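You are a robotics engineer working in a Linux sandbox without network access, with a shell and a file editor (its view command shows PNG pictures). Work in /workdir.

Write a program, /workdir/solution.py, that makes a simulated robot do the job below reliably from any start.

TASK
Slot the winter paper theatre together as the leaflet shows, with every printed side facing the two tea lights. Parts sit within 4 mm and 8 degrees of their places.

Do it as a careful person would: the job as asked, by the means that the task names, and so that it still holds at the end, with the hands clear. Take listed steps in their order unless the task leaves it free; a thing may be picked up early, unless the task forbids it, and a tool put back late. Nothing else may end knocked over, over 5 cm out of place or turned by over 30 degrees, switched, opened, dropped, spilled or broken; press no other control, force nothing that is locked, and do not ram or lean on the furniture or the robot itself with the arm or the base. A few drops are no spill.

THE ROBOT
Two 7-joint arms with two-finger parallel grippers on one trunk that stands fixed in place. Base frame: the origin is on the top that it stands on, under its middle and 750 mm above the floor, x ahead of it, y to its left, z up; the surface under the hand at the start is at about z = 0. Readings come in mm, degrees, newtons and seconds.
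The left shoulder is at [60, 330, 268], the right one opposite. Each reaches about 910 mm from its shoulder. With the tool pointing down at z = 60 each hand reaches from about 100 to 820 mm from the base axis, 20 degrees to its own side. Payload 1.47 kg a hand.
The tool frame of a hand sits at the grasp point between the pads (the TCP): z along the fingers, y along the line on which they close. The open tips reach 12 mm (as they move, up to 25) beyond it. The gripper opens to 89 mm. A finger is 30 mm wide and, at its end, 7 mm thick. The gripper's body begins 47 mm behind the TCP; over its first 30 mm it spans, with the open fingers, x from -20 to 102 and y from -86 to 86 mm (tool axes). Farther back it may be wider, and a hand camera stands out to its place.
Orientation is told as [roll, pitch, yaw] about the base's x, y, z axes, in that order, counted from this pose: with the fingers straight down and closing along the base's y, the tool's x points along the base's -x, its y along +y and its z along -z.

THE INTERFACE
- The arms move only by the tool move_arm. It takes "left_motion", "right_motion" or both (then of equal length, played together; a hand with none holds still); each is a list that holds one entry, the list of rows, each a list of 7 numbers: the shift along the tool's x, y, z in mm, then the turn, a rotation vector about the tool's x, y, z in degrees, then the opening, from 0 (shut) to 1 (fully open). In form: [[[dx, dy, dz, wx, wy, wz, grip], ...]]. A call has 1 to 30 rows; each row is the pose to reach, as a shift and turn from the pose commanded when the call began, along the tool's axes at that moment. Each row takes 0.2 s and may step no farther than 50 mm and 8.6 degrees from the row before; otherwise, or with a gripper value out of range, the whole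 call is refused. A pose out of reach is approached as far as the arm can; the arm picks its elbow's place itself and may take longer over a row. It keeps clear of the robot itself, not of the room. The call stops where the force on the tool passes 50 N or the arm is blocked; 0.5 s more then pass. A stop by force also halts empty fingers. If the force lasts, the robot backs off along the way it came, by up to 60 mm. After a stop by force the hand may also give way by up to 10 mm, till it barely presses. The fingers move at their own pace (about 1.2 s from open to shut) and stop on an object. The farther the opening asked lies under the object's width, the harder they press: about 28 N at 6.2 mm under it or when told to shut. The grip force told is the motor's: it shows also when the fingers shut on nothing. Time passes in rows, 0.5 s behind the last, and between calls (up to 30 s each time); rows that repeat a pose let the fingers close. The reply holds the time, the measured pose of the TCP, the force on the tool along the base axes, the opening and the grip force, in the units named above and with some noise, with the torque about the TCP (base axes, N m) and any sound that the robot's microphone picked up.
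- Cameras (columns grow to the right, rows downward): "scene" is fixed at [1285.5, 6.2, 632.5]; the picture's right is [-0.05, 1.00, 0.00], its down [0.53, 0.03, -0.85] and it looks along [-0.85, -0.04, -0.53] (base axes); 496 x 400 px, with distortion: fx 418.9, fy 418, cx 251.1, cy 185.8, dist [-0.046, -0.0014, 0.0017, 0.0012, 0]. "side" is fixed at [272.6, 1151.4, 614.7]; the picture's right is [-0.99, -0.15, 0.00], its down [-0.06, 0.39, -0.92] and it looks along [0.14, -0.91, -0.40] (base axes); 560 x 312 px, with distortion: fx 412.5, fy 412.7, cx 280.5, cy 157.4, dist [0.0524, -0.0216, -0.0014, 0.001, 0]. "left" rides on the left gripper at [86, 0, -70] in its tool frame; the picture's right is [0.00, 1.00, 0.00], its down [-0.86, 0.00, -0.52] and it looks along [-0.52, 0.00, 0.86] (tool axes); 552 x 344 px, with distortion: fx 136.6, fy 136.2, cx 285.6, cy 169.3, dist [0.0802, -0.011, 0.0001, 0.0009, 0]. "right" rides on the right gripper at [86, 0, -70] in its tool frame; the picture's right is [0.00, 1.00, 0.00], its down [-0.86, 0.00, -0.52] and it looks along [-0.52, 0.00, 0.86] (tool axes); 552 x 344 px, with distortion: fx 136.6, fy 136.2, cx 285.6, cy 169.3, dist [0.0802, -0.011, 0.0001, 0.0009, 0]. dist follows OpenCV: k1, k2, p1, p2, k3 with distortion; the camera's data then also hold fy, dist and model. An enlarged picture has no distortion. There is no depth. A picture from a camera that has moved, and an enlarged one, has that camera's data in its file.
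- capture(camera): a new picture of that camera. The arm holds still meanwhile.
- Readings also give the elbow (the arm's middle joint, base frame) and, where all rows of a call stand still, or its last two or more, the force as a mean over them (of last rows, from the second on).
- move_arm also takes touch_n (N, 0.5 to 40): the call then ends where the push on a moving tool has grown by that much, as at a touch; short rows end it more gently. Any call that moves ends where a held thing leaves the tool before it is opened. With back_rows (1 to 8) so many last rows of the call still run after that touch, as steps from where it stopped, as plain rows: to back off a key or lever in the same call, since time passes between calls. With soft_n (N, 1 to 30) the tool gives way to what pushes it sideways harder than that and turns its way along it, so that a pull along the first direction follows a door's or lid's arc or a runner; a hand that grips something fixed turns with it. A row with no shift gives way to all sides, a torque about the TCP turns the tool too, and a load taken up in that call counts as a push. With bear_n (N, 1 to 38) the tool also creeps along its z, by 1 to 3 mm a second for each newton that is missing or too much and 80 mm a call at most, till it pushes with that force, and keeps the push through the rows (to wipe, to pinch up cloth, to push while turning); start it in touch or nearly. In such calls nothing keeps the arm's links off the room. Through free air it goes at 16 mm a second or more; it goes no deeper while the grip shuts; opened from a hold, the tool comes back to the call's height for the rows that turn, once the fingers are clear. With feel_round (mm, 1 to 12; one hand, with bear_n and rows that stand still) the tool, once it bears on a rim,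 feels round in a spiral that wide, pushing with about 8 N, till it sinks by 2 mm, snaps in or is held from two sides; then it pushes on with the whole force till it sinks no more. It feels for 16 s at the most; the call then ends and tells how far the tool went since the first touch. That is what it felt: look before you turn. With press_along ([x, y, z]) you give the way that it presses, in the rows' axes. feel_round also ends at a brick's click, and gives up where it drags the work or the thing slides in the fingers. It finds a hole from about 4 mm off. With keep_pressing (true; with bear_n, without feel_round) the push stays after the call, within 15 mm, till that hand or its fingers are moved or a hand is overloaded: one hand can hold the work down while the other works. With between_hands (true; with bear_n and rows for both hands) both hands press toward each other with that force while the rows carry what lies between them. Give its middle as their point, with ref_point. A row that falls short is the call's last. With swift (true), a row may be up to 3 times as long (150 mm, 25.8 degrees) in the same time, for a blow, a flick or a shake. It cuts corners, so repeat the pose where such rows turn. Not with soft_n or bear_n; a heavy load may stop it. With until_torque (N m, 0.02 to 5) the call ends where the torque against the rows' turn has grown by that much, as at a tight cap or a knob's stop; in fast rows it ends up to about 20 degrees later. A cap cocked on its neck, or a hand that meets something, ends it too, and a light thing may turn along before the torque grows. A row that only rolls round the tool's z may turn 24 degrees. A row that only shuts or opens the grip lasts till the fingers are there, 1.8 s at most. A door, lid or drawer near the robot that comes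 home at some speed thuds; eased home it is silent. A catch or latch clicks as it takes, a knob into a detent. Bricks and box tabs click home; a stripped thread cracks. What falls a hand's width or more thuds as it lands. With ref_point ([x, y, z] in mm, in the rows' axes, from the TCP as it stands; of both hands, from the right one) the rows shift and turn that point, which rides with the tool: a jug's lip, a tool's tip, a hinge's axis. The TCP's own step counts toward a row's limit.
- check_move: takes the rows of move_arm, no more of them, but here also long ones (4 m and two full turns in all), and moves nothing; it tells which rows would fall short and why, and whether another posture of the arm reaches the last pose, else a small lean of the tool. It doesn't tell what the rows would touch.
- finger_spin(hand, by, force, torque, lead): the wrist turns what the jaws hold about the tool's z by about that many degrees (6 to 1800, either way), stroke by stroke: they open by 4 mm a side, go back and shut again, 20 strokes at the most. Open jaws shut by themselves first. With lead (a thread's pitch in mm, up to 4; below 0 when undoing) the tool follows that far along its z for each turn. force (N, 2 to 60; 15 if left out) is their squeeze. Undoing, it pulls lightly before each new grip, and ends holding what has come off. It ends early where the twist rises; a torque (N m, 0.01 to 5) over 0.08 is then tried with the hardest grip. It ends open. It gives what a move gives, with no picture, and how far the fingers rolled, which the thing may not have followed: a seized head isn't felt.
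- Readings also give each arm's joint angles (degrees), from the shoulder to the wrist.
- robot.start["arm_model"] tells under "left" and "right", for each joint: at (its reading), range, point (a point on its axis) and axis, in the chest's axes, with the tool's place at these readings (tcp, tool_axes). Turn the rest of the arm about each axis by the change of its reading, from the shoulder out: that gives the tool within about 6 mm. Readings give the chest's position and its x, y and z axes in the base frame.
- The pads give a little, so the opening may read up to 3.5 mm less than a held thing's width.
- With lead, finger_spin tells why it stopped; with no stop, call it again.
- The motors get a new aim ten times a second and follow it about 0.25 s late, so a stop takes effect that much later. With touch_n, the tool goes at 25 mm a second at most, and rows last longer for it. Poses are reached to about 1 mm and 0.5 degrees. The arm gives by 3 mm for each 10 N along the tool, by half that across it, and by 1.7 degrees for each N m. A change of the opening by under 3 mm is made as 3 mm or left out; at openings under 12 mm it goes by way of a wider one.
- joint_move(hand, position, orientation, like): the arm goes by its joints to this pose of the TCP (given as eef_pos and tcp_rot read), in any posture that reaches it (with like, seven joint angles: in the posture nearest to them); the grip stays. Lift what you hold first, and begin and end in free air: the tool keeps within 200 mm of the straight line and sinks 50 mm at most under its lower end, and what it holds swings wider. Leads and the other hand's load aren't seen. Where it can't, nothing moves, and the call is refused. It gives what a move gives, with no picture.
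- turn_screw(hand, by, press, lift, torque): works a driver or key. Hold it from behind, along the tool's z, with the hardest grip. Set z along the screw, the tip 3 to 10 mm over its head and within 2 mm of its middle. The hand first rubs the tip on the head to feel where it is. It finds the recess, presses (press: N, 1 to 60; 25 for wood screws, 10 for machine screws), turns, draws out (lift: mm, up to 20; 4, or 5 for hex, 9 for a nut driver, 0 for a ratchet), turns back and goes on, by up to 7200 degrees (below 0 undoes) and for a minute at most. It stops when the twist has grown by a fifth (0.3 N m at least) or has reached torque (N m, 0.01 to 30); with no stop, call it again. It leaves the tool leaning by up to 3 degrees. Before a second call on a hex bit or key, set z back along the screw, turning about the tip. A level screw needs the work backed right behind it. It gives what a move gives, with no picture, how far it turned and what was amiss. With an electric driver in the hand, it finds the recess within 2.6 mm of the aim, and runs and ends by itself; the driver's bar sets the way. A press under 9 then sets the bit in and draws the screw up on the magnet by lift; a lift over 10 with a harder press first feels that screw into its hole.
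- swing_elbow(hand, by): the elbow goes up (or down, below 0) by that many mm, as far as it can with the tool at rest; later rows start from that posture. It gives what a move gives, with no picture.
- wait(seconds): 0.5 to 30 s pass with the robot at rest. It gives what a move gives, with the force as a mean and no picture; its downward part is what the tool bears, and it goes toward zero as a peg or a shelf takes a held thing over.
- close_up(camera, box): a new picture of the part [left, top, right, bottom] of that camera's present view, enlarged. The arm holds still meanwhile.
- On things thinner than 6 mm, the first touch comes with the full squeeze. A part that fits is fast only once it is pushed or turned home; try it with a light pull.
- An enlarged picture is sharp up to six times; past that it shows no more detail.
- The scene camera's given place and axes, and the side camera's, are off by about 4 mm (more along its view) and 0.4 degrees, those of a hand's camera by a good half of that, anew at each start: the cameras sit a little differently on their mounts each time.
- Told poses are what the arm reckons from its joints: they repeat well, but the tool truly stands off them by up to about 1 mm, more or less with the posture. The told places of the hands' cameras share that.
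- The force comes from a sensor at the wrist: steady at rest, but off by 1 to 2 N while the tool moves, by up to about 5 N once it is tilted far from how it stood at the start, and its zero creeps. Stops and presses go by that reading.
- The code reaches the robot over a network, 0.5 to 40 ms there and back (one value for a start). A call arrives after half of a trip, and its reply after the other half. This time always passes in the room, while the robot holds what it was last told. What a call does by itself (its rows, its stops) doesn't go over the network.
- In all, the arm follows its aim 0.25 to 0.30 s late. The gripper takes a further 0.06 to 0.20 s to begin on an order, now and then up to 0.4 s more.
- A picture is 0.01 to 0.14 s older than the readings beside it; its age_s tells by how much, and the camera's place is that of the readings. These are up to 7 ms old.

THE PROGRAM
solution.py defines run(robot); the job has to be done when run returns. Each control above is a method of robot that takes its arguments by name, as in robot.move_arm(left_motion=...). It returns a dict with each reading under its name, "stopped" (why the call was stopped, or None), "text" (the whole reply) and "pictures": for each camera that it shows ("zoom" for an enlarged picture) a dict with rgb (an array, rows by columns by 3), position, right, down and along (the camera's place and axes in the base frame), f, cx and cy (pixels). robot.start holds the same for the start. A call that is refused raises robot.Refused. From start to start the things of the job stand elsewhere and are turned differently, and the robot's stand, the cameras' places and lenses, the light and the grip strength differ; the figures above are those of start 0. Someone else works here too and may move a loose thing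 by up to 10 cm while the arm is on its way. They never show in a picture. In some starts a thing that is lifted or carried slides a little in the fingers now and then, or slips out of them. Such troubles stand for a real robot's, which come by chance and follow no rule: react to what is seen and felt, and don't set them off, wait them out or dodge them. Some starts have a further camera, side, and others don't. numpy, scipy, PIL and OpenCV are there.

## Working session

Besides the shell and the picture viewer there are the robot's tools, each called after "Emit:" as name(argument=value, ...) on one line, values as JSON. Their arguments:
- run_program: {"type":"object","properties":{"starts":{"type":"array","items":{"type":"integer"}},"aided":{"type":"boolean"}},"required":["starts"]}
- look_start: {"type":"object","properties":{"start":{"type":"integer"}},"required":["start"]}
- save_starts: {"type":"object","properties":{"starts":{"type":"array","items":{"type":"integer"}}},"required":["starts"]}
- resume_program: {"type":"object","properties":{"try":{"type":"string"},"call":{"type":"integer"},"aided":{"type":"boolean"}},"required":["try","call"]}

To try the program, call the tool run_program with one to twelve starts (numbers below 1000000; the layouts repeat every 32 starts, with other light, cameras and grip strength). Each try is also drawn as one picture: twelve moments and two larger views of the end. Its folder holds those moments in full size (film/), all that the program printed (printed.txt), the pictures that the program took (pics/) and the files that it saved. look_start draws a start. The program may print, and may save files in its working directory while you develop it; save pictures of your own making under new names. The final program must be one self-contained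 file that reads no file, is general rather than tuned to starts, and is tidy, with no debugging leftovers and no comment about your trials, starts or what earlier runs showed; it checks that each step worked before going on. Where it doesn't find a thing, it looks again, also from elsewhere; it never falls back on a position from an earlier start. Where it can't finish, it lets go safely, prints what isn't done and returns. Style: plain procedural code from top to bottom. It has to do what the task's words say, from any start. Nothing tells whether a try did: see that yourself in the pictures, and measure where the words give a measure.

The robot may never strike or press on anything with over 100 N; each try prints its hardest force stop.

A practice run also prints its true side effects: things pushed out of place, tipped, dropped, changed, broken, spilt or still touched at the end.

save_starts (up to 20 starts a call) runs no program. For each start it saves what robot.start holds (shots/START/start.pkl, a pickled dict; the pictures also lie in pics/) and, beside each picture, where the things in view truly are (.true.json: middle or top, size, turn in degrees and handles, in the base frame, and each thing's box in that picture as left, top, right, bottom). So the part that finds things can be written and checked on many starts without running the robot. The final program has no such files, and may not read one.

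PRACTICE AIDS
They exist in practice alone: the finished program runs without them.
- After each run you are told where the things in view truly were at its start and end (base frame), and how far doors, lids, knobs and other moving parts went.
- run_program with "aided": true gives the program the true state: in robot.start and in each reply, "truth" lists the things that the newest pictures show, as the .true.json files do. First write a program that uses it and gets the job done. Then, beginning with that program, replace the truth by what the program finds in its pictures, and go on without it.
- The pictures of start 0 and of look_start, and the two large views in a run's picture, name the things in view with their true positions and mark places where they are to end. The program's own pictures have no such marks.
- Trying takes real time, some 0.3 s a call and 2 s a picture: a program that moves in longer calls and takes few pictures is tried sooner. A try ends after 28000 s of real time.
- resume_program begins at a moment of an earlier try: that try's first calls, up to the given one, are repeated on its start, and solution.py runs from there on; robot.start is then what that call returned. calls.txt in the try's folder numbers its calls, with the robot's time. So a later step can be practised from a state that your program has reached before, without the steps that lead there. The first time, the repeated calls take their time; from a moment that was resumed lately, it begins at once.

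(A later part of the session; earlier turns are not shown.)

Emit:
run_program(starts=[64,65,66,68,69,70,72,73,75,77,79,80], aided=true)

```text
start 64: the program ran to its end; ended at 1085 s after 699 calls; force stops 0; side effects: none; picture: runs/042_start64/film.png
truly, at the start (base frame, mm): theatre stage middle [468.0, -37.0, 9.0], turned 24.0 degrees; curtain panel middle [703.0, -288.0, 61.0], turned 138.0 degrees; icicle panel middle [759.0, -227.0, 61.0], turned 138.0 degrees; forest panel middle [678.0, -316.0, 61.0], turned 138.0 degrees; hill panel middle [732.0, -257.0, 61.0], turned 138.0 degrees; night sky panel middle [651.0, -345.0, 61.0], turned 138.0 degrees; card cottage middle [257.0, 116.0, 37.0], turned 135.0 degrees; card deer middle [209.0, 164.0, 34.0], turned 135.0 degrees; card fox middle [269.0, 182.0, 29.0], turned 135.0 degrees; card snowman middle [226.0, 226.0, 34.0], turned 135.0 degrees; card sleigh middle [317.0, 134.0, 23.0], turned 135.0 degrees; notched comb middle [618.0, -207.0, 20.0], turned -132.0 degrees; battery tea light middle [360.0, 190.0, 23.0], turned 135.0 degrees; notched comb middle [591.0, -183.0, 20.0], turned -132.0 degrees; battery tea light middle [257.0, 313.0, 23.0], turned -90.0 degrees; star crest middle [194.0, 102.0, 28.0], turned 135.0 degrees
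truly, at the end (base frame, mm): theatre stage middle [474.0, -33.0, 9.0], turned 24.0 degrees; curtain panel middle [488.0, -65.0, 62.0], turned 24.0 degrees; icicle panel middle [476.0, -37.0, 62.0], turned 24.0 degrees; forest panel middle [464.0, -10.0, 62.0], turned 24.0 degrees; hill panel middle [452.0, 18.0, 62.0], turned 24.0 degrees; night sky panel middle [440.0, 45.0, 62.0], turned 24.0 degrees; card cottage middle [465.0, 40.0, 38.0], turned 24.0 degrees; card deer middle [441.0, -3.0, 35.0], turned 24.0 degrees; card fox middle [496.0, -12.0, 30.0], turned 24.0 degrees; card snowman middle [445.0, -67.0, 35.0], turned 24.0 degrees; card sleigh middle [503.0, -96.0, 24.0], turned 24.0 degrees; notched comb middle [523.0, 16.0, 117.0], turned -67.0 degrees; battery tea light middle [446.0, -121.0, 30.0], turned 58.0 degrees; notched comb middle [406.0, -35.0, 117.0], turned -66.0 degrees; battery tea light middle [559.0, -71.0, 30.0], turned 173.0 degrees; star crest middle [488.0, -65.0, 143.0], turned 24.0 degrees
Slipped out of the fingers: the fox.
The theatre is put together.
FINALE t 1084.6 calls 698 seen 15 worst 1.3 odd {} []

start 65: the program ran to its end; ended at 1210 s after 722 calls; force stops 0; side effects: none; picture: runs/042_start65/film.png
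truly, at the start (base frame, mm): theatre stage middle [575.0, -13.0, 9.0], turned -14.0 degrees; curtain panel middle [561.0, -358.0, 61.0], turned 89.0 degrees; icicle panel middle [643.0, -358.0, 61.0], turned 89.0 degrees; forest panel middle [523.0, -357.0, 61.0], turned 89.0 degrees; hill panel middle [603.0, -358.0, 61.0], turned 89.0 degrees; night sky panel middle [483.0, -357.0, 61.0], turned 89.0 degrees; card cottage middle [505.0, 238.0, 37.0], turned 92.0 degrees; card deer middle [503.0, 306.0, 34.0], turned 92.0 degrees; card fox middle [559.0, 278.0, 29.0], turned 92.0 degrees; card snowman middle [557.0, 340.0, 34.0], turned 92.0 degrees; card sleigh middle [561.0, 211.0, 23.0], turned 92.0 degrees; notched comb middle [564.0, -241.0, 20.0], turned 179.0 degrees; battery tea light middle [467.0, 402.0, 23.0], turned 65.0 degrees; notched comb middle [565.0, -204.0, 20.0], turned 179.0 degrees; battery tea light middle [650.0, 282.0, 23.0], turned 46.0 degrees; star crest middle [449.0, 271.0, 28.0], turned 92.0 degrees
truly, at the end (base frame, mm): theatre stage middle [582.0, -13.0, 9.0], turned -14.0 degrees; curtain panel middle [574.0, -47.0, 62.0], turned -14.0 degrees; icicle panel middle [581.0, -18.0, 62.0], turned -14.0 degrees; forest panel middle [588.0, 11.0, 62.0], turned -14.0 degrees; hill panel middle [595.0, 41.0, 62.0], turned -14.0 degrees; night sky panel middle [602.0, 70.0, 62.0], turned -14.0 degrees; card cottage middle [620.0, 50.0, 38.0], turned -14.0 degrees; card deer middle [574.0, 30.0, 35.0], turned -14.0 degrees; card fox middle [613.0, -11.0, 30.0], turned -14.0 degrees; card snowman middle [538.0, -22.0, 35.0], turned -14.0 degrees; card sleigh middle [566.0, -81.0, 24.0], turned -14.0 degrees; notched comb middle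 [650.0, -4.0, 117.0], turned -104.0 degrees; battery tea light middle [505.0, -66.0, 30.0], turned 11.0 degrees; notched comb middle [526.0, 27.0, 117.0], turned 76.0 degrees; battery tea light middle [624.0, -95.0, 30.0], turned 92.0 degrees; star crest middle [574.0, -47.0, 143.0], turned -14.0 degrees
The theatre is put together.
FINALE t 1210.1 calls 722 seen 15 worst 1.6 odd {} []

start 66: the program ran to its end; ended at 860 s after 581 calls; force stops 0; side effects: none; picture: runs/042_start66/film.png
truly, at the start (base frame, mm): theatre stage middle [413.0, -89.0, 9.0], turned -144.0 degrees; curtain panel middle [704.0, -257.0, 61.0], turned 138.0 degrees; icicle panel middle [759.0, -196.0, 61.0], turned 138.0 degrees; forest panel middle [678.0, -285.0, 61.0], turned 138.0 degrees; hill panel middle [732.0, -226.0, 61.0], turned 138.0 degrees; night sky panel middle [651.0, -315.0, 61.0], turned 138.0 degrees; card cottage middle [251.0, 101.0, 37.0], turned 128.0 degrees; card deer middle [209.0, 154.0, 34.0], turned 128.0 degrees; card fox middle [270.0, 165.0, 29.0], turned 128.0 degrees; card snowman middle [232.0, 214.0, 34.0], turned 128.0 degrees; card sleigh middle [312.0, 113.0, 23.0], turned 128.0 degrees; notched comb middle [619.0, -177.0, 20.0], turned -132.0 degrees; battery tea light middle [198.0, 271.0, 23.0], turned 62.0 degrees; notched comb middle [592.0, -152.0, 20.0], turned -132.0 degrees; battery tea light middle [302.0, 280.0, 23.0], turned -10.0 degrees; star crest middle [186.0, 94.0, 28.0], turned 128.0 degrees
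truly, at the end (base frame, mm): theatre stage middle [417.0, -92.0, 9.0], turned -145.0 degrees; curtain panel middle [397.0, -63.0, 62.0], turned -145.0 degrees; icicle panel middle [414.0, -88.0, 62.0], turned -145.0 degrees; forest panel middle [431.0, -112.0, 62.0], turned -145.0 degrees; hill panel middle [449.0, -137.0, 62.0], turned -145.0 degrees; night sky panel middle [466.0, -161.0, 62.0], turned -145.0 degrees; card cottage middle [439.0, -162.0, 38.0], turned -145.0 degrees; card deer middle [455.0, -115.0, 35.0], turned -145.0 degrees; card fox middle [399.0, -117.0, 30.0], turned -145.0 degrees; card snowman middle [438.0, -53.0, 35.0], turned -145.0 degrees; card sleigh middle [375.0, -36.0, 24.0], turned -145.0 degrees; notched comb middle [379.0, -149.0, 117.0], turned -55.0 degrees; battery tea light middle [427.0, 0.0, 30.0], turned 177.0 degrees; notched comb middle [484.0, -75.0, 117.0], turned -55.0 degrees; battery tea light middle [326.0, -71.0, 30.0], turned 165.0 degrees; star crest middle [397.0, -63.0, 143.0], turned -145.0 degrees
The theatre is put together.
FINALE t 860.3 calls 581 seen 15 worst 1.1 odd {} []

start 68: the program ran to its end; ended at 866 s after 572 calls; force stops 0; side effects: none; picture: runs/042_start68/film.png
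truly, at the start (base frame, mm): theatre stage middle [565.0, -185.0, 9.0], turned -180.0 degrees; curtain panel middle [539.0, -541.0, 61.0], turned 95.0 degrees; icicle panel middle [621.0, -534.0, 61.0], turned 95.0 degrees; forest panel middle [502.0, -544.0, 61.0], turned 95.0 degrees; hill panel middle [581.0, -537.0, 61.0], turned 95.0 degrees; night sky panel middle [462.0, -548.0, 61.0], turned 95.0 degrees; card cottage middle [489.0, 57.0, 37.0], turned 90.0 degrees; card deer middle [490.0, 125.0, 34.0], turned 90.0 degrees; card fox middle [545.0, 95.0, 29.0], turned 90.0 degrees; card snowman middle [545.0, 157.0, 34.0], turned 90.0 degrees; card sleigh middle [544.0, 28.0, 23.0], turned 90.0 degrees; notched comb middle [531.0, -424.0, 20.0], turned -175.0 degrees; battery tea light middle [495.0, 207.0, 23.0], turned 136.0 degrees; notched comb middle [528.0, -387.0, 20.0], turned -175.0 degrees; battery tea light middle [587.0, 180.0, 23.0], turned 82.0 degrees; star crest middle [435.0, 93.0, 28.0], turned 90.0 degrees
truly, at the end (base frame, mm): theatre stage middle [564.0, -192.0, 9.0], turned 180.0 degrees; curtain panel middle [565.0, -156.0, 62.0], turned 180.0 degrees; icicle panel middle [565.0, -186.0, 62.0], turned 180.0 degrees; forest panel middle [565.0, -216.0, 62.0], turned 180.0 degrees; hill panel middle [564.0, -246.0, 62.0], turned 180.0 degrees; night sky panel middle [564.0, -276.0, 62.0], turned 180.0 degrees; card cottage middle [542.0, -262.0, 38.0], turned 180.0 degrees; card deer middle [582.0, -232.0, 35.0], turned 180.0 degrees; card fox middle [535.0, -201.0, 30.0], turned 180.0 degrees; card snowman middle [604.0, -172.0, 35.0], turned 180.0 degrees; card sleigh middle [564.0, -121.0, 24.0], turned 180.0 degrees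; notched comb middle [501.0, -216.0, 117.0], turned -90.0 degrees; battery tea light middle [626.0, -122.0, 30.0], turned -164.0 degrees; notched comb middle [629.0, -217.0, 117.0], turned -90.0 degrees; battery tea light middle [503.0, -121.0, 30.0], turned -59.0 degrees; star crest middle [565.0, -157.0, 143.0], turned 180.0 degrees
The theatre is put together.
FINALE t 866.3 calls 572 seen 15 worst 1.5 odd {} []

start 69: the program ran to its end; ended at 1211 s after 737 calls; force stops 0; side effects: none; picture: runs/042_start69/film.png
truly, at the start (base frame, mm): theatre stage middle [549.0, -230.0, 9.0], turned -131.0 degrees; curtain panel middle [563.0, -561.0, 61.0], turned 90.0 degrees; icicle panel middle [645.0, -561.0, 61.0], turned 90.0 degrees; forest panel middle [525.0, -560.0, 61.0], turned 90.0 degrees; hill panel middle [605.0, -561.0, 61.0], turned 90.0 degrees; night sky panel middle [485.0, -560.0, 61.0], turned 90.0 degrees; card cottage middle [514.0, 50.0, 37.0], turned 90.0 degrees; card deer middle [514.0, 118.0, 34.0], turned 90.0 degrees; card fox middle [569.0, 88.0, 29.0], turned 90.0 degrees; card snowman middle [569.0, 150.0, 34.0], turned 90.0 degrees; card sleigh middle [569.0, 21.0, 23.0], turned 90.0 degrees; notched comb middle [566.0, -444.0, 20.0], turned 180.0 degrees; battery tea light middle [523.0, 208.0, 23.0], turned 89.0 degrees; notched comb middle [566.0, -407.0, 20.0], turned 180.0 degrees; battery tea light middle [354.0, 70.0, 18.0], turned 11.0 degrees; star crest middle [459.0, 85.0, 28.0], turned 90.0 degrees
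truly, at the end (base frame, mm): theatre stage middle [546.0, -231.0, 9.0], turned -132.0 degrees; curtain panel middle [520.0, -207.0, 62.0], turned -132.0 degrees; icicle panel middle [542.0, -227.0, 62.0], turned -132.0 degrees; forest panel middle [564.0, -248.0, 62.0], turned -132.0 degrees; hill panel middle [586.0, -268.0, 62.0], turned -132.0 degrees; night sky panel middle [608.0, -288.0, 62.0], turned -132.0 degrees; card cottage middle [583.0, -294.0, 38.0], turned -132.0 degrees; card deer middle [587.0, -244.0, 35.0], turned -133.0 degrees; card fox middle [533.0, -259.0, 30.0], turned -132.0 degrees; card snowman middle [558.0, -187.0, 35.0], turned -133.0 degrees; card sleigh middle [493.0, -184.0, 24.0], turned -132.0 degrees; notched comb middle [521.0, -295.0, 117.0], turned 137.0 degrees; battery tea light middle [536.0, -137.0, 30.0], turned -66.0 degrees; notched comb middle [607.0, -200.0, 117.0], turned 137.0 degrees; battery tea light middle [452.0, -229.0, 30.0], turned 140.0 degrees; star crest middle [520.0, -207.0, 143.0], turned -133.0 degrees
Slipped out of the fingers: the snowman.
Slipped out of the fingers: the first tea light.
The theatre is put together.
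FINALE t 1211.3 calls 735 seen 15 worst 1.2 odd {} []

start 70: the program ran to its end; ended at 1627 s after 918 calls; force stops 0; side effects: none; picture: runs/042_start70/film.png
truly, at the start (base frame, mm): theatre stage middle [571.0, -129.0, 9.0], turned -74.0 degrees; curtain panel middle [564.0, -475.0, 61.0], turned 98.0 degrees; icicle panel middle [646.0, -464.0, 61.0], turned 98.0 degrees; forest panel middle [527.0, -480.0, 61.0], turned 98.0 degrees; hill panel middle [606.0, -470.0, 61.0], turned 98.0 degrees; night sky panel middle [487.0, -485.0, 61.0], turned 98.0 degrees; card cottage middle [514.0, 150.0, 37.0], turned 90.0 degrees; card deer middle [514.0, 218.0, 34.0], turned 90.0 degrees; card fox middle [569.0, 188.0, 29.0], turned 90.0 degrees; card snowman middle [569.0, 250.0, 34.0], turned 90.0 degrees; card sleigh middle [569.0, 121.0, 23.0], turned 90.0 degrees; notched comb middle [551.0, -359.0, 20.0], turned -172.0 degrees; battery tea light middle [462.0, 307.0, 23.0], turned -7.0 degrees; notched comb middle [546.0, -322.0, 20.0], turned -172.0 degrees; battery tea light middle [643.0, 170.0, 23.0], turned 116.0 degrees; star crest middle [459.0, 185.0, 28.0], turned 90.0 degrees
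truly, at the end (base frame, mm): theatre stage middle [572.0, -131.0, 9.0], turned -74.0 degrees; curtain panel middle [538.0, -141.0, 62.0], turned -74.0 degrees; icicle panel middle [567.0, -133.0, 62.0], turned -74.0 degrees; forest panel middle [596.0, -125.0, 62.0], turned -74.0 degrees; hill panel middle [625.0, -117.0, 62.0], turned -74.0 degrees; night sky panel middle [654.0, -109.0, 62.0], turned -74.0 degrees; card cottage middle [645.0, -134.0, 38.0], turned -75.0 degrees; card deer middle [606.0, -103.0, 35.0], turned -75.0 degrees; card fox middle [590.0, -157.0, 30.0], turned -74.0 degrees; card snowman middle [542.0, -98.0, 35.0], turned -74.0 degrees; card sleigh middle [505.0, -152.0, 24.0], turned -74.0 degrees; notched comb middle [613.0, -187.0, 117.0], turned -165.0 degrees; battery tea light middle [488.0, -90.0, 30.0], turned -162.0 degrees; notched comb middle [579.0, -63.0, 117.0], turned -165.0 degrees; battery tea light middle [522.0, -210.0, 30.0], turned 42.0 degrees; star crest middle [538.0, -141.0, 143.0], turned -75.0 degrees
Slipped out of the fingers: the curtain.
Slipped out of the fingers: the moon crest.
Slipped out of the fingers: the moon crest.
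Slipped out of the fingers: the star crest.
The theatre is put together.
FINALE t 1627.4 calls 914 seen 15 worst 1.4 odd {} []

start 72: the program ran to its end; ended at 905 s after 594 calls; force stops 0; side effects: none; picture: runs/042_start72/film.png
truly, at the start (base frame, mm): theatre stage middle [534.0, -190.0, 9.0], turned -43.0 degrees; curtain panel middle [565.0, -560.0, 61.0], turned 95.0 degrees; icicle panel middle [648.0, -553.0, 61.0], turned 95.0 degrees; forest panel middle [528.0, -564.0, 61.0], turned 95.0 degrees; hill panel middle [608.0, -556.0, 61.0], turned 95.0 degrees; night sky panel middle [488.0, -567.0, 61.0], turned 95.0 degrees; card cottage middle [514.0, 50.0, 37.0], turned 90.0 degrees; card deer middle [514.0, 118.0, 34.0], turned 90.0 degrees; card fox middle [569.0, 88.0, 29.0], turned 90.0 degrees; card snowman middle [569.0, 150.0, 34.0], turned 90.0 degrees; card sleigh middle [569.0, 21.0, 23.0], turned 90.0 degrees; notched comb middle [557.0, -443.0, 20.0], turned -175.0 degrees; battery tea light middle [605.0, 46.0, 23.0], turned 1.0 degrees; notched comb middle [554.0, -407.0, 20.0], turned -175.0 degrees; battery tea light middle [613.0, 114.0, 23.0], turned 177.0 degrees; star crest middle [459.0, 85.0, 28.0], turned 90.0 degrees
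truly, at the end (base frame, mm): theatre stage middle [537.0, -192.0, 9.0], turned -43.0 degrees; curtain panel middle [514.0, -217.0, 62.0], turned -43.0 degrees; icicle panel middle [534.0, -196.0, 62.0], turned -43.0 degrees; forest panel middle [555.0, -174.0, 62.0], turned -43.0 degrees; hill panel middle [575.0, -152.0, 62.0], turned -43.0 degrees; night sky panel middle [595.0, -129.0, 62.0], turned -43.0 degrees; card cottage middle [601.0, -155.0, 38.0], turned -43.0 degrees; card deer middle [552.0, -150.0, 35.0], turned -43.0 degrees; card fox middle [566.0, -204.0, 30.0], turned -43.0 degrees; card snowman middle [495.0, -179.0, 35.0], turned -43.0 degrees; card sleigh middle [491.0, -244.0, 24.0], turned -43.0 degrees; notched comb middle [602.0, -217.0, 117.0], turned -133.0 degrees; battery tea light middle [536.0, -285.0, 30.0], turned 97.0 degrees; notched comb middle [508.0, -130.0, 117.0], turned -133.0 degrees; battery tea light middle [445.0, -201.0, 30.0], turned 174.0 degrees; star crest middle [514.0, -217.0, 143.0], turned -43.0 degrees
The theatre is put together.
FINALE t 904.8 calls 594 seen 15 worst 1.3 odd {} []

start 73: the program ran to its end; ended at 926 s after 611 calls; force stops 0; side effects: none; picture: runs/042_start73/film.png
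truly, at the start (base frame, mm): theatre stage middle [581.0, -207.0, 9.0], turned 69.0 degrees; curtain panel middle [569.0, -560.0, 61.0], turned 93.0 degrees; icicle panel middle [652.0, -556.0, 61.0], turned 93.0 degrees; forest panel middle [532.0, -563.0, 61.0], turned 93.0 degrees; hill panel middle [612.0, -558.0, 61.0], turned 93.0 degrees; night sky panel middle [492.0, -565.0, 61.0], turned 93.0 degrees; card cottage middle [514.0, 50.0, 37.0], turned 90.0 degrees; card deer middle [514.0, 118.0, 34.0], turned 90.0 degrees; card fox middle [569.0, 88.0, 29.0], turned 90.0 degrees; card snowman middle [569.0, 150.0, 34.0], turned 90.0 degrees; card sleigh middle [569.0, 21.0, 23.0], turned 90.0 degrees; notched comb middle [565.0, -444.0, 20.0], turned -177.0 degrees; battery tea light middle [339.0, 67.0, 18.0], turned 128.0 degrees; notched comb middle [563.0, -407.0, 20.0], turned -177.0 degrees; battery tea light middle [657.0, 209.0, 23.0], turned -45.0 degrees; star crest middle [459.0, 85.0, 28.0], turned 90.0 degrees
truly, at the end (base frame, mm): theatre stage middle [548.0, -192.0, 9.0], turned 69.0 degrees; curtain panel middle [581.0, -205.0, 62.0], turned 69.0 degrees; icicle panel middle [553.0, -194.0, 62.0], turned 69.0 degrees; forest panel middle [525.0, -183.0, 62.0], turned 69.0 degrees; hill panel middle [497.0, -172.0, 62.0], turned 69.0 degrees; night sky panel middle [469.0, -161.0, 62.0], turned 69.0 degrees; card cottage middle [491.0, -146.0, 38.0], turned 68.0 degrees; card deer middle [505.0, -194.0, 35.0], turned 69.0 degrees; card fox middle [550.0, -161.0, 30.0], turned 68.0 degrees; card snowman middle [552.0, -237.0, 35.0], turned 69.0 degrees; card sleigh middle [614.0, -217.0, 24.0], turned 69.0 degrees; notched comb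 middle [549.0, -124.0, 117.0], turned 159.0 degrees; battery tea light middle [636.0, -160.0, 30.0], turned 56.0 degrees; notched comb middle [502.0, -243.0, 117.0], turned 158.0 degrees; battery tea light middle [591.0, -276.0, 30.0], turned 23.0 degrees; star crest middle [581.0, -205.0, 143.0], turned 68.0 degrees
The theatre is put together.
FINALE t 926.0 calls 611 seen 15 worst 1.2 odd {} []

start 75: the program ran to its end; ended at 1383 s after 830 calls; force stops 0; side effects: none; picture: runs/042_start75/film.png
truly, at the start (base frame, mm): theatre stage middle [489.0, -63.0, 9.0], turned -7.0 degrees; curtain panel middle [551.0, -448.0, 61.0], turned 82.0 degrees; icicle panel middle [633.0, -460.0, 61.0], turned 82.0 degrees; forest panel middle [514.0, -442.0, 61.0], turned 82.0 degrees; hill panel middle [593.0, -454.0, 61.0], turned 82.0 degrees; night sky panel middle [474.0, -437.0, 61.0], turned 82.0 degrees; card cottage middle [514.0, 150.0, 37.0], turned 90.0 degrees; card deer middle [514.0, 218.0, 34.0], turned 90.0 degrees; card fox middle [569.0, 188.0, 29.0], turned 90.0 degrees; card snowman middle [569.0, 250.0, 34.0], turned 90.0 degrees; card sleigh middle [569.0, 121.0, 23.0], turned 90.0 degrees; notched comb middle [570.0, -332.0, 20.0], turned 172.0 degrees; battery tea light middle [617.0, 297.0, 23.0], turned -140.0 degrees; notched comb middle [576.0, -296.0, 20.0], turned 172.0 degrees; battery tea light middle [617.0, 202.0, 23.0], turned 10.0 degrees; star crest middle [459.0, 185.0, 28.0], turned 90.0 degrees
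truly, at the end (base frame, mm): theatre stage middle [497.0, -63.0, 9.0], turned -7.0 degrees; curtain panel middle [493.0, -98.0, 62.0], turned -7.0 degrees; icicle panel middle [496.0, -68.0, 62.0], turned -7.0 degrees; forest panel middle [500.0, -38.0, 62.0], turned -7.0 degrees; hill panel middle [504.0, -9.0, 62.0], turned -7.0 degrees; night sky panel middle [508.0, 21.0, 62.0], turned -7.0 degrees; card cottage middle [527.0, 4.0, 38.0], turned -7.0 degrees; card deer middle [484.0, -21.0, 35.0], turned -7.0 degrees; card fox middle [528.0, -57.0, 30.0], turned -7.0 degrees; card snowman middle [455.0, -78.0, 35.0], turned -7.0 degrees; card sleigh middle [489.0, -133.0, 24.0], turned -7.0 degrees; notched comb middle [564.0, -46.0, 117.0], turned 83.0 degrees; battery tea light middle [550.0, -140.0, 30.0], turned -126.0 degrees; notched comb middle [437.0, -31.0, 117.0], turned 83.0 degrees; battery tea light middle [427.0, -125.0, 30.0], turned -52.0 degrees; star crest middle [493.0, -98.0, 143.0], turned -7.0 degrees
Slipped out of the fingers: the curtain.
Slipped out of the fingers: the first tea light.
The theatre is put together.
FINALE t 1382.7 calls 828 seen 15 worst 1.0 odd {} []

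start 77: the program ran to its end; ended at 1095 s after 696 calls; force stops 0; side effects: none; picture: runs/042_start77/film.png
truly, at the start (base frame, mm): theatre stage middle [513.0, -234.0, 9.0], turned 12.0 degrees; curtain panel middle [541.0, -599.0, 61.0], turned 85.0 degrees; icicle panel middle [623.0, -607.0, 61.0], turned 85.0 degrees; forest panel middle [503.0, -595.0, 61.0], turned 85.0 degrees; hill panel middle [583.0, -603.0, 61.0], turned 85.0 degrees; night sky panel middle [463.0, -591.0, 61.0], turned 85.0 degrees; card cottage middle [514.0, 50.0, 37.0], turned 90.0 degrees; card deer middle [514.0, 118.0, 34.0], turned 90.0 degrees; card fox middle [569.0, 88.0, 29.0], turned 90.0 degrees; card snowman middle [569.0, 150.0, 34.0], turned 90.0 degrees; card sleigh middle [569.0, 21.0, 23.0], turned 90.0 degrees; notched comb middle [554.0, -483.0, 20.0], turned 175.0 degrees; battery tea light middle [345.0, 70.0, 18.0], turned 167.0 degrees; notched comb middle [558.0, -446.0, 20.0], turned 175.0 degrees; battery tea light middle [635.0, 207.0, 23.0], turned 30.0 degrees; star crest middle [459.0, 85.0, 28.0], turned 90.0 degrees
truly, at the end (base frame, mm): theatre stage middle [512.0, -229.0, 9.0], turned 12.0 degrees; curtain panel middle [519.0, -263.0, 62.0], turned 12.0 degrees; icicle panel middle [513.0, -234.0, 62.0], turned 12.0 degrees; forest panel middle [507.0, -204.0, 62.0], turned 12.0 degrees; hill panel middle [501.0, -175.0, 62.0], turned 12.0 degrees; night sky panel middle [495.0, -146.0, 62.0], turned 12.0 degrees; card cottage middle [519.0, -156.0, 38.0], turned 11.0 degrees; card deer middle [486.0, -193.0, 35.0], turned 12.0 degrees; card fox middle [538.0, -213.0, 30.0], turned 11.0 degrees;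 card snowman middle [476.0, -256.0, 35.0], turned 12.0 degrees; card sleigh middle [527.0, -297.0, 24.0], turned 12.0 degrees; notched comb middle [570.0, -191.0, 117.0], turned -78.0 degrees; battery tea light middle [586.0, -284.0, 30.0], turned 38.0 degrees; notched comb middle [444.0, -217.0, 117.0], turned 102.0 degrees; battery tea light middle [465.0, -310.0, 30.0], turned 40.0 degrees; star crest middle [519.0, -263.0, 143.0], turned 12.0 degrees
The theatre is put together.
FINALE t 1094.8 calls 696 seen 15 worst 1.5 odd {} []

start 79: the program ran to its end; ended at 909 s after 603 calls; force stops 0; side effects: none; picture: runs/042_start79/film.png
truly, at the start (base frame, mm): theatre stage middle [420.0, -61.0, 9.0], turned -40.0 degrees; curtain panel middle [733.0, -289.0, 61.0], turned 131.0 degrees; icicle panel middle [795.0, -234.0, 61.0], turned 131.0 degrees; forest panel middle [705.0, -313.0, 61.0], turned 131.0 degrees; hill panel middle [765.0, -261.0, 61.0], turned 131.0 degrees; night sky panel middle [675.0, -340.0, 61.0], turned 131.0 degrees; card cottage middle [257.0, 116.0, 37.0], turned 135.0 degrees; card deer middle [209.0, 164.0, 34.0], turned 135.0 degrees; card fox middle [269.0, 182.0, 29.0], turned 135.0 degrees; card snowman middle [226.0, 226.0, 34.0], turned 135.0 degrees; card sleigh middle [317.0, 134.0, 23.0], turned 135.0 degrees; notched comb middle [657.0, -199.0, 20.0], turned -139.0 degrees; battery tea light middle [256.0, 287.0, 23.0], turned 124.0 degrees; notched comb middle [633.0, -172.0, 20.0], turned -139.0 degrees; battery tea light middle [62.0, 73.0, 18.0], turned -34.0 degrees; star crest middle [194.0, 102.0, 28.0], turned 135.0 degrees
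truly, at the end (base frame, mm): theatre stage middle [421.0, -58.0, 9.0], turned -40.0 degrees; curtain panel middle [398.0, -85.0, 62.0], turned -40.0 degrees; icicle panel middle [418.0, -62.0, 62.0], turned -40.0 degrees; forest panel middle [437.0, -39.0, 62.0], turned -40.0 degrees; hill panel middle [456.0, -16.0, 62.0], turned -40.0 degrees; night sky panel middle [476.0, 7.0, 62.0], turned -40.0 degrees; card cottage middle [483.0, -18.0, 38.0], turned -40.0 degrees; card deer middle [433.0, -15.0, 35.0], turned -40.0 degrees; card fox middle [450.0, -69.0, 30.0], turned -40.0 degrees; card snowman middle [378.0, -48.0, 35.0], turned -40.0 degrees; card sleigh middle [378.0, -112.0, 24.0], turned -40.0 degrees; notched comb middle [486.0, -80.0, 117.0], turned -130.0 degrees; battery tea light middle [329.0, -72.0, 30.0], turned -36.0 degrees; notched comb middle [388.0, 2.0, 117.0], turned -130.0 degrees; battery tea light middle [424.0, -151.0, 30.0], turned -174.0 degrees; star crest middle [399.0, -85.0, 143.0], turned -40.0 degrees
The theatre is put together.
FINALE t 909.4 calls 603 seen 15 worst 1.2 odd {} []

start 80: the program ran to its end; ended at 892 s after 592 calls; force stops 0; side effects: none; picture: runs/042_start80/film.png
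truly, at the start (base frame, mm): theatre stage middle [528.0, -208.0, 9.0], turned 91.0 degrees; curtain panel middle [543.0, -546.0, 61.0], turned 85.0 degrees; icicle panel middle [625.0, -553.0, 61.0], turned 85.0 degrees; forest panel middle [505.0, -542.0, 61.0], turned 85.0 degrees; hill panel middle [585.0, -550.0, 61.0], turned 85.0 degrees; night sky panel middle [466.0, -539.0, 61.0], turned 85.0 degrees; card cottage middle [514.0, 50.0, 37.0], turned 90.0 degrees; card deer middle [514.0, 118.0, 34.0], turned 90.0 degrees; card fox middle [569.0, 88.0, 29.0], turned 90.0 degrees; card snowman middle [569.0, 150.0, 34.0], turned 90.0 degrees; card sleigh middle [569.0, 21.0, 23.0], turned 90.0 degrees; notched comb middle [556.0, -429.0, 20.0], turned 175.0 degrees; battery tea light middle [639.0, 30.0, 23.0], turned 90.0 degrees; notched comb middle [559.0, -393.0, 20.0], turned 175.0 degrees; battery tea light middle [668.0, 199.0, 23.0], turned 82.0 degrees; star crest middle [459.0, 85.0, 28.0], turned 90.0 degrees
truly, at the end (base frame, mm): theatre stage middle [522.0, -207.0, 9.0], turned 91.0 degrees; curtain panel middle [557.0, -207.0, 62.0], turned 91.0 degrees; icicle panel middle [527.0, -207.0, 62.0], turned 91.0 degrees; forest panel middle [497.0, -208.0, 62.0], turned 91.0 degrees; hill panel middle [467.0, -208.0, 62.0], turned 91.0 degrees; night sky panel middle [437.0, -209.0, 62.0], turned 91.0 degrees; card cottage middle [452.0, -187.0, 38.0], turned 91.0 degrees; card deer middle [482.0, -226.0, 35.0], turned 91.0 degrees; card fox middle [512.0, -178.0, 30.0], turned 91.0 degrees; card snowman middle [543.0, -247.0, 35.0], turned 91.0 degrees; card sleigh middle [592.0, -205.0, 24.0], turned 91.0 degrees; notched comb middle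 [496.0, -144.0, 117.0], turned -179.0 degrees; battery tea light middle [591.0, -144.0, 30.0], turned -156.0 degrees; notched comb middle [499.0, -272.0, 117.0], turned -179.0 degrees; battery tea light middle [593.0, -268.0, 30.0], turned -177.0 degrees; star crest middle [557.0, -207.0, 143.0], turned 91.0 degrees
Slipped out of the fingers: the first tea light.
The theatre is put together.
FINALE t 891.8 calls 592 seen 15 worst 1.1 odd {} []
```

```bash
cd /workdir; cp -r src dev/src_v6; python dev/lg.py 042_start{64,65,66,68,69,70,72,73,75,77,79,80} | sed -E 's/\[near [^]]*\] yaw -?[0-9]+ tilt [0-9]+ \] \| //g; s/ \[\[[-0-9]+\]\]//g' | grep -E "####|NOT IN|STOP|moon|Slipped|recognise|fallen|(stuck.*){2}" | cut -c1-900; grep -h "lean " runs/042_*/log.txt | awk '{printf "%s ", $0}' | sed -E 's/ +/ /g; s/lean //g; s/crest //g' | cut -c1-1500
```

```text
##### 042_start64
136 == fox | fox left merit 25 | 147 Slipped out of the fingers: the fox. | 169 found fox [273 180 4 -4 1 135] 0.29 4 | fox left merit 25 | 189 held [0.9 0 -0.9 0 -0.8 0 ] [0.56 0.2 ] | deliver left stage [26 10] | low -0.5
610 == second tea light | second tea light left merit 14 | deliver left figure rack [-35 -23.5] | low -0.2 | second tea light right merit 28 | deliver right stage [62 -70] | low -0.5 | lean moon crest [-0.5 0 ] 0.58 | lean star crest [0 0] 0.59 | The theatre is put together.
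##### 042_start65
627 == second tea light | second tea light left merit 14 | deliver left figure rack [-35 -23.5] | low 0.2 | second tea light right merit 28 | deliver right stage [62 -70] | low -0.1 | lean moon crest [0.5 2 ] 0.64 | lean star crest [0.5 -2 ] 0.6 | The theatre is put together.
##### 042_start66
##### 042_start68
##### 042_start69
167 == snowman | snowman right merit 25 | deliver right stage [-40 -20] | 180 Slipped out of the fingers: the snowman. | 198 found snowman [629 8 20 11 96 -6] 0.55 4 | 198 pick up snowman left 19 of 80 [-15 0 -1 -127 0 -127] 3 16 | close [-0.1 0.2 -0.1 0.3 0.1 -0.6] 0.66 | shut 2.8 | 217 held [1.4 0 3.1 0 2 0 ] [0.46 0.47] | deliver left stage [-40 -20] | 227 hand over left to right [0 0 49 0 0 180] | taken 3.1 [-1.3, -0.4, -1.2] | 240 held [0 0 0 0 0.9 0 ] [0.43 0.43] | deliver right stage [-40 -20] | low 1.3
607 == first tea light | first tea light right merit 28 | deliver right stage [-62 -70] | 630 Slipped out of the fingers: the first tea light. | light first tea light [535 -135 3] 0.39 | light first tea light [534 -135 3] 0.4 | light first tea light [534 -134 3] 0.41 | light first tea light [538 -144 3] 0.59 | first tea light right merit 27 | 661 measure first tea light [-3.71 7.28 6.38] 0.33 48 | fallen first tea light [535 -136 17 0 0 0] 0 1.42
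##### 042_start70
346 == curtain | curtain right merit 29 | deliver right stage [0 -35] | 359 Slipped out of the fingers: the curtain. | 372 found curtain [575 -449 16 59 83 84] 0.87 4 | 372 pick up curtain right 20 of 60 [-66 23 48 69 -69 69] 18.6 28.6 | close [0.1 0 0 0 0 0 ] 0.74 | shut 18.4 | deliver right stage [0 -35] | 391 hand over right to left [0 0 105 0 0 180] | 393 held [0.3 0.9 1.1 0 -0.1 0 ] [0.39 0.38] | taken 2.9 [1.2, 1.2, -0.3] | 407 held [0.7 0 -0.7 0 -0.6 0 ] [0.9 0.9] | deliver left stage [0 -35] | sw 8.8 | sw 8.0 | low 8.0 | stuck | 436 held [15.7 0 -2.9 0 -7.2 0 ] [0.86 0.86] | deliver left stage [0 -35] | 444 hand over left to right [-70 0 118 0 -30 0] | taken 2.9 [-0.9, -0.4, -0.2] | 459 held [-0.3 0 1.6 0 0.2 0 ] [0.89 0.89] | deliver right stage [0 -35] | low 0.7
542 == moon crest | moon crest left merit 22 | 555 Slipped out of the fingers: the moon crest. | 569 found moon crest [413 186 12 -3 -3 90] 0.42 4 | 569 pick up moon crest left 28 of 80 [0 0 32 180 0 0] 3 16 | close [0.3 0 0 -1.1 0 0.2] 0.66 | shut 3.2 | 588 held [1.1 0 -9.4 0 -1.9 0 ] [0.76 0.43] | deliver left figure rack [0 78.5] | [near not in truth ] | low -0.6 | moon crest left merit 22 | 626 held [-0.2 0 -0.7 0 -0.2 0 ] [0.77 0.43] | deliver left stage [0 85] | [near not in truth ] | sw 5.5 | sw 5.5 | sw 5.4 | sw 5.4 | sw 5.3 | sw 5.4 | sw 5.1 | sw 5.2 | sw 5.2 | sw 5.2 | low 5.4 | stuck | 663 held [2.2 0 -5.5 0 -0.2 0 ] [0.81 0.46] | deliver left stage [0 85] | 667 Slipped out of the fingers: the moon crest. | 681 found moon crest [577 60 11 96 28 34] 0.64 4 | 681 pick up moon crest left 20 of 80 [67 23 7 90 0 -0] 14 24 | close [-0.1 0.2 -0.2 -0.3 -0.1 -0.4] 0.4 | shut 14.1 | del
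731 == star crest | star crest left merit 28 | 745 Slipped out of the fingers: the star crest. | 759 found star crest [461 185 4 -1 0 90] 0.28 4 | star crest left merit 28 | 779 held [1 0 -0.4 0 -0.4 0 ] [0.75 0.75] | deliver left stage [0 -35] | low 0.2
##### 042_start72
##### 042_start73
##### 042_start75
374 == curtain | curtain right merit 28 | 385 Slipped out of the fingers: the curtain. | 398 found curtain [551 -449 15 -73 -63 62] 0.67 4 | 398 pick up curtain right 20 of 68 [-66 -23 48 -69 69 69] 18.6 28.6 | close [-0.1 0 0 0 0 0 ] 0.6 | shut 18.5 | deliver right stage [0 -35] | 415 hand over right to left [0 0 122 0 0 180] | 417 held [0.2 -2.8 -1.2 -0.7 -0.2 0 ] [0.42 0.37] | taken 3.3 [1.0, 2.6, 0.2] | 432 held [-3.3 0 1 0 0.3 0 ] [0.86 0.86] | deliver left stage [0 -35] | sw 9.1 | sw 8.9 | low 8.9 | stuck | 460 held [12.5 0 -6.2 0 -4.8 0 ] [0.91 0.91] | deliver left stage [0 -35] | sw -0.7 | low -0.7
686 == first tea light | first tea light left merit 28 | deliver left stage [-62 -70] | 703 Slipped out of the fingers: the first tea light. | light first tea light [410 -129 3] 0.58 | first tea light left merit 28 | deliver left stage [-62 -70] | low -0.3
736 == second tea light | second tea light left merit 14 | deliver left figure rack [-35 -23.5] | low -0.3 | second tea light right merit 28 | deliver right stage [62 -70] | low -0.7 | lean moon crest [-1 2] 0.56 | lean star crest [-0.5 0 ] 0.58 | The theatre is put together.
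##### 042_start77
##### 042_start79
##### 042_start80
488 == first tea light | first tea light right merit 14 | deliver right stage [-62 -70] | 509 Slipped out of the fingers: the first tea light. | light first tea light [597 -267 3] 0.65 | first tea light right merit 28 | deliver right stage [-62 -70] | low 0.5
541 == second tea light | second tea light right merit 28 | deliver right stage [62 -70] | sw 2.7 | low 2.7 | lean moon crest [-0.5 0 ] 0.59 | lean star crest [-0.5 0 ] 0.51 | The theatre is put together.
 684 moon [-0.5 0. ] 0.58 693 star [0. 0.] 0.59 706 moon [0.5 2. ] 0.64 718 star [ 0.5 -2. ] 0.6 567 moon [0. 0.] 0.51 576 star [0. 0.] 0.53 559 moon [ 0.5 -2. ] 0.54 568 star [0. 0.] 0.59 722 moon [ 0.5 -2. ] 0.58 731 star [0.5 0. ] 0.56 901 moon [0.5 0. ] 0.63 910 star [0. 0.] 0.61 581 moon [0.5 0. ] 0.6 590 star [-0.5 0. ] 0.55 595 moon [0. 0.] 0.65 607 star [0. 0.] 0.59 814 moon [-1. 2.] 0.56 823 star [-0.5 0. ] 0.58 680 moon [0. 0.] 0.61 692 star [0. 0.] 0.57 589 moon [0. 2.] 0.68 598 star [0. 0.] 0.58 579 moon [-0.5 0. ] 0.59 588 star [-0.5 0. ] 0.51 
```

```bash
cd /workdir && ls runs | tail -30 && ls runs/042_start70 && ls runs/042_start70/film | head -30 && cat build.sh
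```

```text
036_start19
036_start3
036_start33
036_start36
036_start37
036_start7
037_start3
038_start3
039_start3
040_start3
041_start35
041_start39
041_start42
041_start44
041_start46
041_start47
041_start49
041_start50
042_start64
042_start65
042_start66
042_start68
042_start69
042_start70
042_start72
042_start73
042_start75
042_start77
042_start79
042_start80
calls.txt
film
film.png
fit0011.jpg
fit0017.jpg
fit0023.jpg
fit0028.jpg
fit0034.jpg
fit0037.jpg
fit0040.jpg
fit0043.jpg
fit0046.jpg
fit0049.jpg
fit0055.jpg
fit0058.jpg
fit0061.jpg
fit0064.jpg
fit0067.jpg
fit0070.jpg
fit0090.jpg
fit0092.jpg
fit0101.jpg
fit0103.jpg
fit0112.jpg
fit0120.jpg
fit0122.jpg
fit0131.jpg
fit0133.jpg
fit0142.jpg
fit0147.jpg
fit0149.jpg
fit0158.jpg
fit0160.jpg
fit0169.jpg
fit0174.jpg
fit0176.jpg
fit0185.jpg
fit0187.jpg
fit0196.jpg
fit0204.jpg
fit0206.jpg
fit0215.jpg
fit0217.jpg
fit0228.jpg
fit0233.jpg
fit0235.jpg
fit0244.jpg
fit0246.jpg
fit0275.jpg
fit0277.jpg
fit0288.jpg
fit0293.jpg
fit0295.jpg
fit0304.jpg
fit0306.jpg
fit0317.jpg
fit0322.jpg
fit0324.jpg
fit0333.jpg
fit0335.jpg
fit0345.jpg
fit0350.jpg
fit0352.jpg
fit0414.jpg
fit0416.jpg
fit0467.jpg
fit0469.jpg
fit0479.jpg
fit0487.jpg
fit0489.jpg
fit0501.jpg
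fit0503.jpg
fit0513.jpg
fit0519.jpg
fit0521.jpg
fit0530.jpg
fit0532.jpg
fit0541.jpg
fit0549.jpg
fit0551.jpg
fit0594.jpg
fit0596.jpg
fit0606.jpg
fit0611.jpg
fit0613.jpg
fit0634.jpg
fit0636.jpg
fit0719.jpg
fit0721.jpg
fit0730.jpg
fit0738.jpg
fit0740.jpg
fit0764.jpg
fit0766.jpg
fit0786.jpg
fit0788.jpg
fit0797.jpg
fit0805.jpg
fit0807.jpg
fit0819.jpg
fit0822.jpg
fit0831.jpg
fit0836.jpg
fit0838.jpg
fit0847.jpg
fit0850.jpg
fit0859.jpg
fit0860.jpg
fit0864.jpg
fit0866.jpg
fit0876.jpg
fit0879.jpg
fit0889.jpg
fit0890.jpg
fit0897.jpg
fit0899.jpg
fit0906.jpg
fit0908.jpg
log.txt
pics
printed.txt
s0264_held_hill.jpg
s0264_held_hill.pkl
s0372_found_curtain.jpg
s0372_found_curtain.pkl
s0377_close_curtain.jpg
s0377_close_curtain.pkl
s0393_held_curtain.jpg
s0393_held_curtain.pkl
s0407_held_curtain.jpg
s0407_held_curtain.pkl
s0436_held_curtain.jpg
s0436_held_curtain.pkl
s0459_held_curtain.jpg
s0459_held_curtain.pkl
s0569_found_moon_crest.jpg
s0569_found_moon_crest.pkl
s0575_close_moon_crest.jpg
s0575_close_moon_crest.pkl
s0588_held_moon_crest.jpg
s0588_held_moon_crest.pkl
s0626_held_moon_crest.jpg
s0626_held_moon_crest.pkl
s0663_held_moon_crest.jpg
s0663_held_moon_crest.pkl
s0681_found_moon_crest.jpg
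s0681_found_moon_crest.pkl
s0687_close_moon_crest.jpg
s0687_close_moon_crest.pkl
s0701_held_moon_crest.jpg
s0701_held_moon_crest.pkl
s0714_held_moon_crest.jpg
s0714_held_moon_crest.pkl
s0759_found_star_crest.jpg
s0759_found_star_crest.pkl
s0779_held_star_crest.jpg
s0779_held_star_crest.pkl
solution.py
state_cottage.pkl
state_curtain.pkl
state_deer.pkl
state_first_comb.pkl
state_first_tea_light.pkl
state_forest.pkl
state_fox.pkl
state_hill.pkl
state_icicles.pkl
state_moon_crest.pkl
state_night_sky.pkl
state_second_comb.pkl
state_second_tea_light.pkl
state_sleigh.pkl
state_snowman.pkl
state_star_crest.pkl
v0011_leaflet.pkl
v0017_m_panel_rack.pkl
v0023_m_figure_rack.pkl
v0028_m_stage.pkl
v0034_m_stage.pkl
v0037_m_stage.pkl
v0040_m_stage.pkl
v0043_m_stage.pkl
v0046_m_stage.pkl
v0049_m_stage.pkl
v0055_m_stage.pkl
v0058_m_stage.pkl
v0061_m_stage.pkl
v0064_m_stage.pkl
v0067_m_stage.pkl
v0070_m_stage.pkl
v0075_c_figure_rack.pkl
v0075_c_panel_rack.pkl
v0075_c_stage.pkl
v0090_m_figure_rack.pkl
v0092_m_figure_rack.pkl
v0098_cottage_scene_lifted.pkl
v0101_m_stage.pkl
v0103_m_stage.pkl
v0105_cottage_scene_near.pkl
v0112_m_stage.pkl
v0120_m_figure_rack.pkl
v0122_m_figure_rack.pkl
v0128_deer_scene_lifted.pkl
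v0131_m_stage.pkl
v0133_m_stage.pkl
v0135_deer_scene_near.pkl
v0142_m_stage.pkl
v0147_m_figure_rack.pkl
v0149_m_figure_rack.pkl
v0155_fox_scene_lifted.pkl
v0158_m_stage.pkl
v0160_m_stage.pkl
v0162_fox_scene_near.pkl
v0169_m_stage.pkl
v0174_m_figure_rack.pkl
v0176_m_figure_rack.pkl
v0182_snowman_scene_lifted.pkl
v0185_m_stage.pkl
v0187_m_stage.pkl
v0189_snowman_scene_near.pkl
v0196_m_stage.pkl
v0204_m_panel_rack.pkl
v0206_m_panel_rack.pkl
v0212_night_sky_scene_lifted.pkl
v0215_m_stage.pkl
v0217_m_stage.pkl
v0219_night_sky_scene_near.pkl
v0228_m_stage.pkl
v0233_m_panel_rack.pkl
v0235_m_panel_rack.pkl
v0241_hill_scene_lifted.pkl
v0244_m_stage.pkl
v0246_m_stage.pkl
v0248_hill_scene_near.pkl
v0253_hill_scene_stuck.pkl
v0275_m_stage.pkl
v0277_m_stage.pkl
v0279_hill_scene_near.pkl
v0288_m_stage.pkl
v0293_m_panel_rack.pkl
v0295_m_panel_rack.pkl
v0301_forest_scene_lifted.pkl
v0304_m_stage.pkl
v0306_m_stage.pkl
v0308_forest_scene_near.pkl
v0317_m_stage.pkl
v0322_m_panel_rack.pkl
v0324_m_panel_rack.pkl
v0330_icicles_scene_lifted.pkl
v0333_m_stage.pkl
v0335_m_stage.pkl
v0337_icicles_scene_near.pkl
v0345_m_stage.pkl
v0350_m_panel_rack.pkl
v0352_m_panel_rack.pkl
v0358_curtain_scene_lifted.pkl
v0414_m_stage.pkl
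v0416_m_stage.pkl
v0418_curtain_scene_near.pkl
v0423_curtain_scene_stuck.pkl
v0467_m_stage.pkl
v0469_m_stage.pkl
v0471_curtain_scene_near.pkl
v0479_m_stage.pkl
v0487_m_panel_rack.pkl
v0489_m_panel_rack.pkl
v0495_first_comb_scene_lifted.pkl
v0501_m_stage.pkl
v0503_m_stage.pkl
v0505_first_comb_scene_near.pkl
v0513_m_stage.pkl
v0519_m_panel_rack.pkl
v0521_m_panel_rack.pkl
v0527_second_comb_scene_lifted.pkl
v0530_m_stage.pkl
v0532_m_stage.pkl
v0534_second_comb_scene_near.pkl
v0541_m_stage.pkl
v0549_m_figure_rack.pkl
v0551_m_figure_rack.pkl
v0594_m_figure_rack.pkl
v0596_m_figure_rack.pkl
v0598_moon_crest_scene_near.pkl
v0606_m_figure_rack.pkl
v0611_m_figure_rack.pkl
v0613_m_figure_rack.pkl
v0619_moon_crest_scene_lifted.pkl
v0634_m_stage.pkl
v0636_m_stage.pkl
v0638_moon_crest_scene_near.pkl
v0652_moon_crest_scene_stuck.pkl
v0719_m_stage.pkl
v0721_m_stage.pkl
v0723_moon_crest_scene_near.pkl
v0730_m_stage.pkl
v0738_m_figure_rack.pkl
v0740_m_figure_rack.pkl
v0764_m_figure_rack.pkl
v0766_m_figure_rack.pkl
v0772_star_crest_scene_lifted.pkl
v0786_m_stage.pkl
v0788_m_stage.pkl
v0790_star_crest_scene_near.pkl
v0797_m_stage.pkl
v0805_m_figure_rack.pkl
v0807_m_figure_rack.pkl
v0813_sleigh_scene_lifted.pkl
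v0819_m_stage.pkl
v0822_m_stage.pkl
v0824_sleigh_scene_near.pkl
v0831_m_stage.pkl
v0836_l_first_tea_light.pkl
v0838_l_first_tea_light.pkl
v0844_first_tea_light_scene_lifted.pkl
v0847_m_stage.pkl
v0850_m_stage.pkl
v0852_first_tea_light_scene_near.pkl
v0859_m_stage.pkl
v0860_l_first_tea_light.pkl
v0864_l_second_tea_light.pkl
v0866_l_second_tea_light.pkl
v0872_second_tea_light_scene_lifted.pkl
v0876_m_stage.pkl
v0879_m_stage.pkl
v0881_second_tea_light_scene_near.pkl
v0889_m_stage.pkl
v0890_l_second_tea_light.pkl
v0897_m_stage.pkl
v0899_m_stage.pkl
v0906_m_stage.pkl
v0908_m_stage.pkl
00_0s.png
01_48s.png
02_94s.png
03_160s.png
04_252s.png
05_392s.png
06_548s.png
07_720s.png
08_893s.png
09_1117s.png
10_1381s.png
11_1627s.png
#!/bin/bash
cd /workdir
if [ "$1" = final ]; then cat src/*.py | grep -v '# debug$' > solution.py; else cat src/*.py dev/debug.py $1 > solution.py; fi
python -m py_compile solution.py && wc -l solution.py
```

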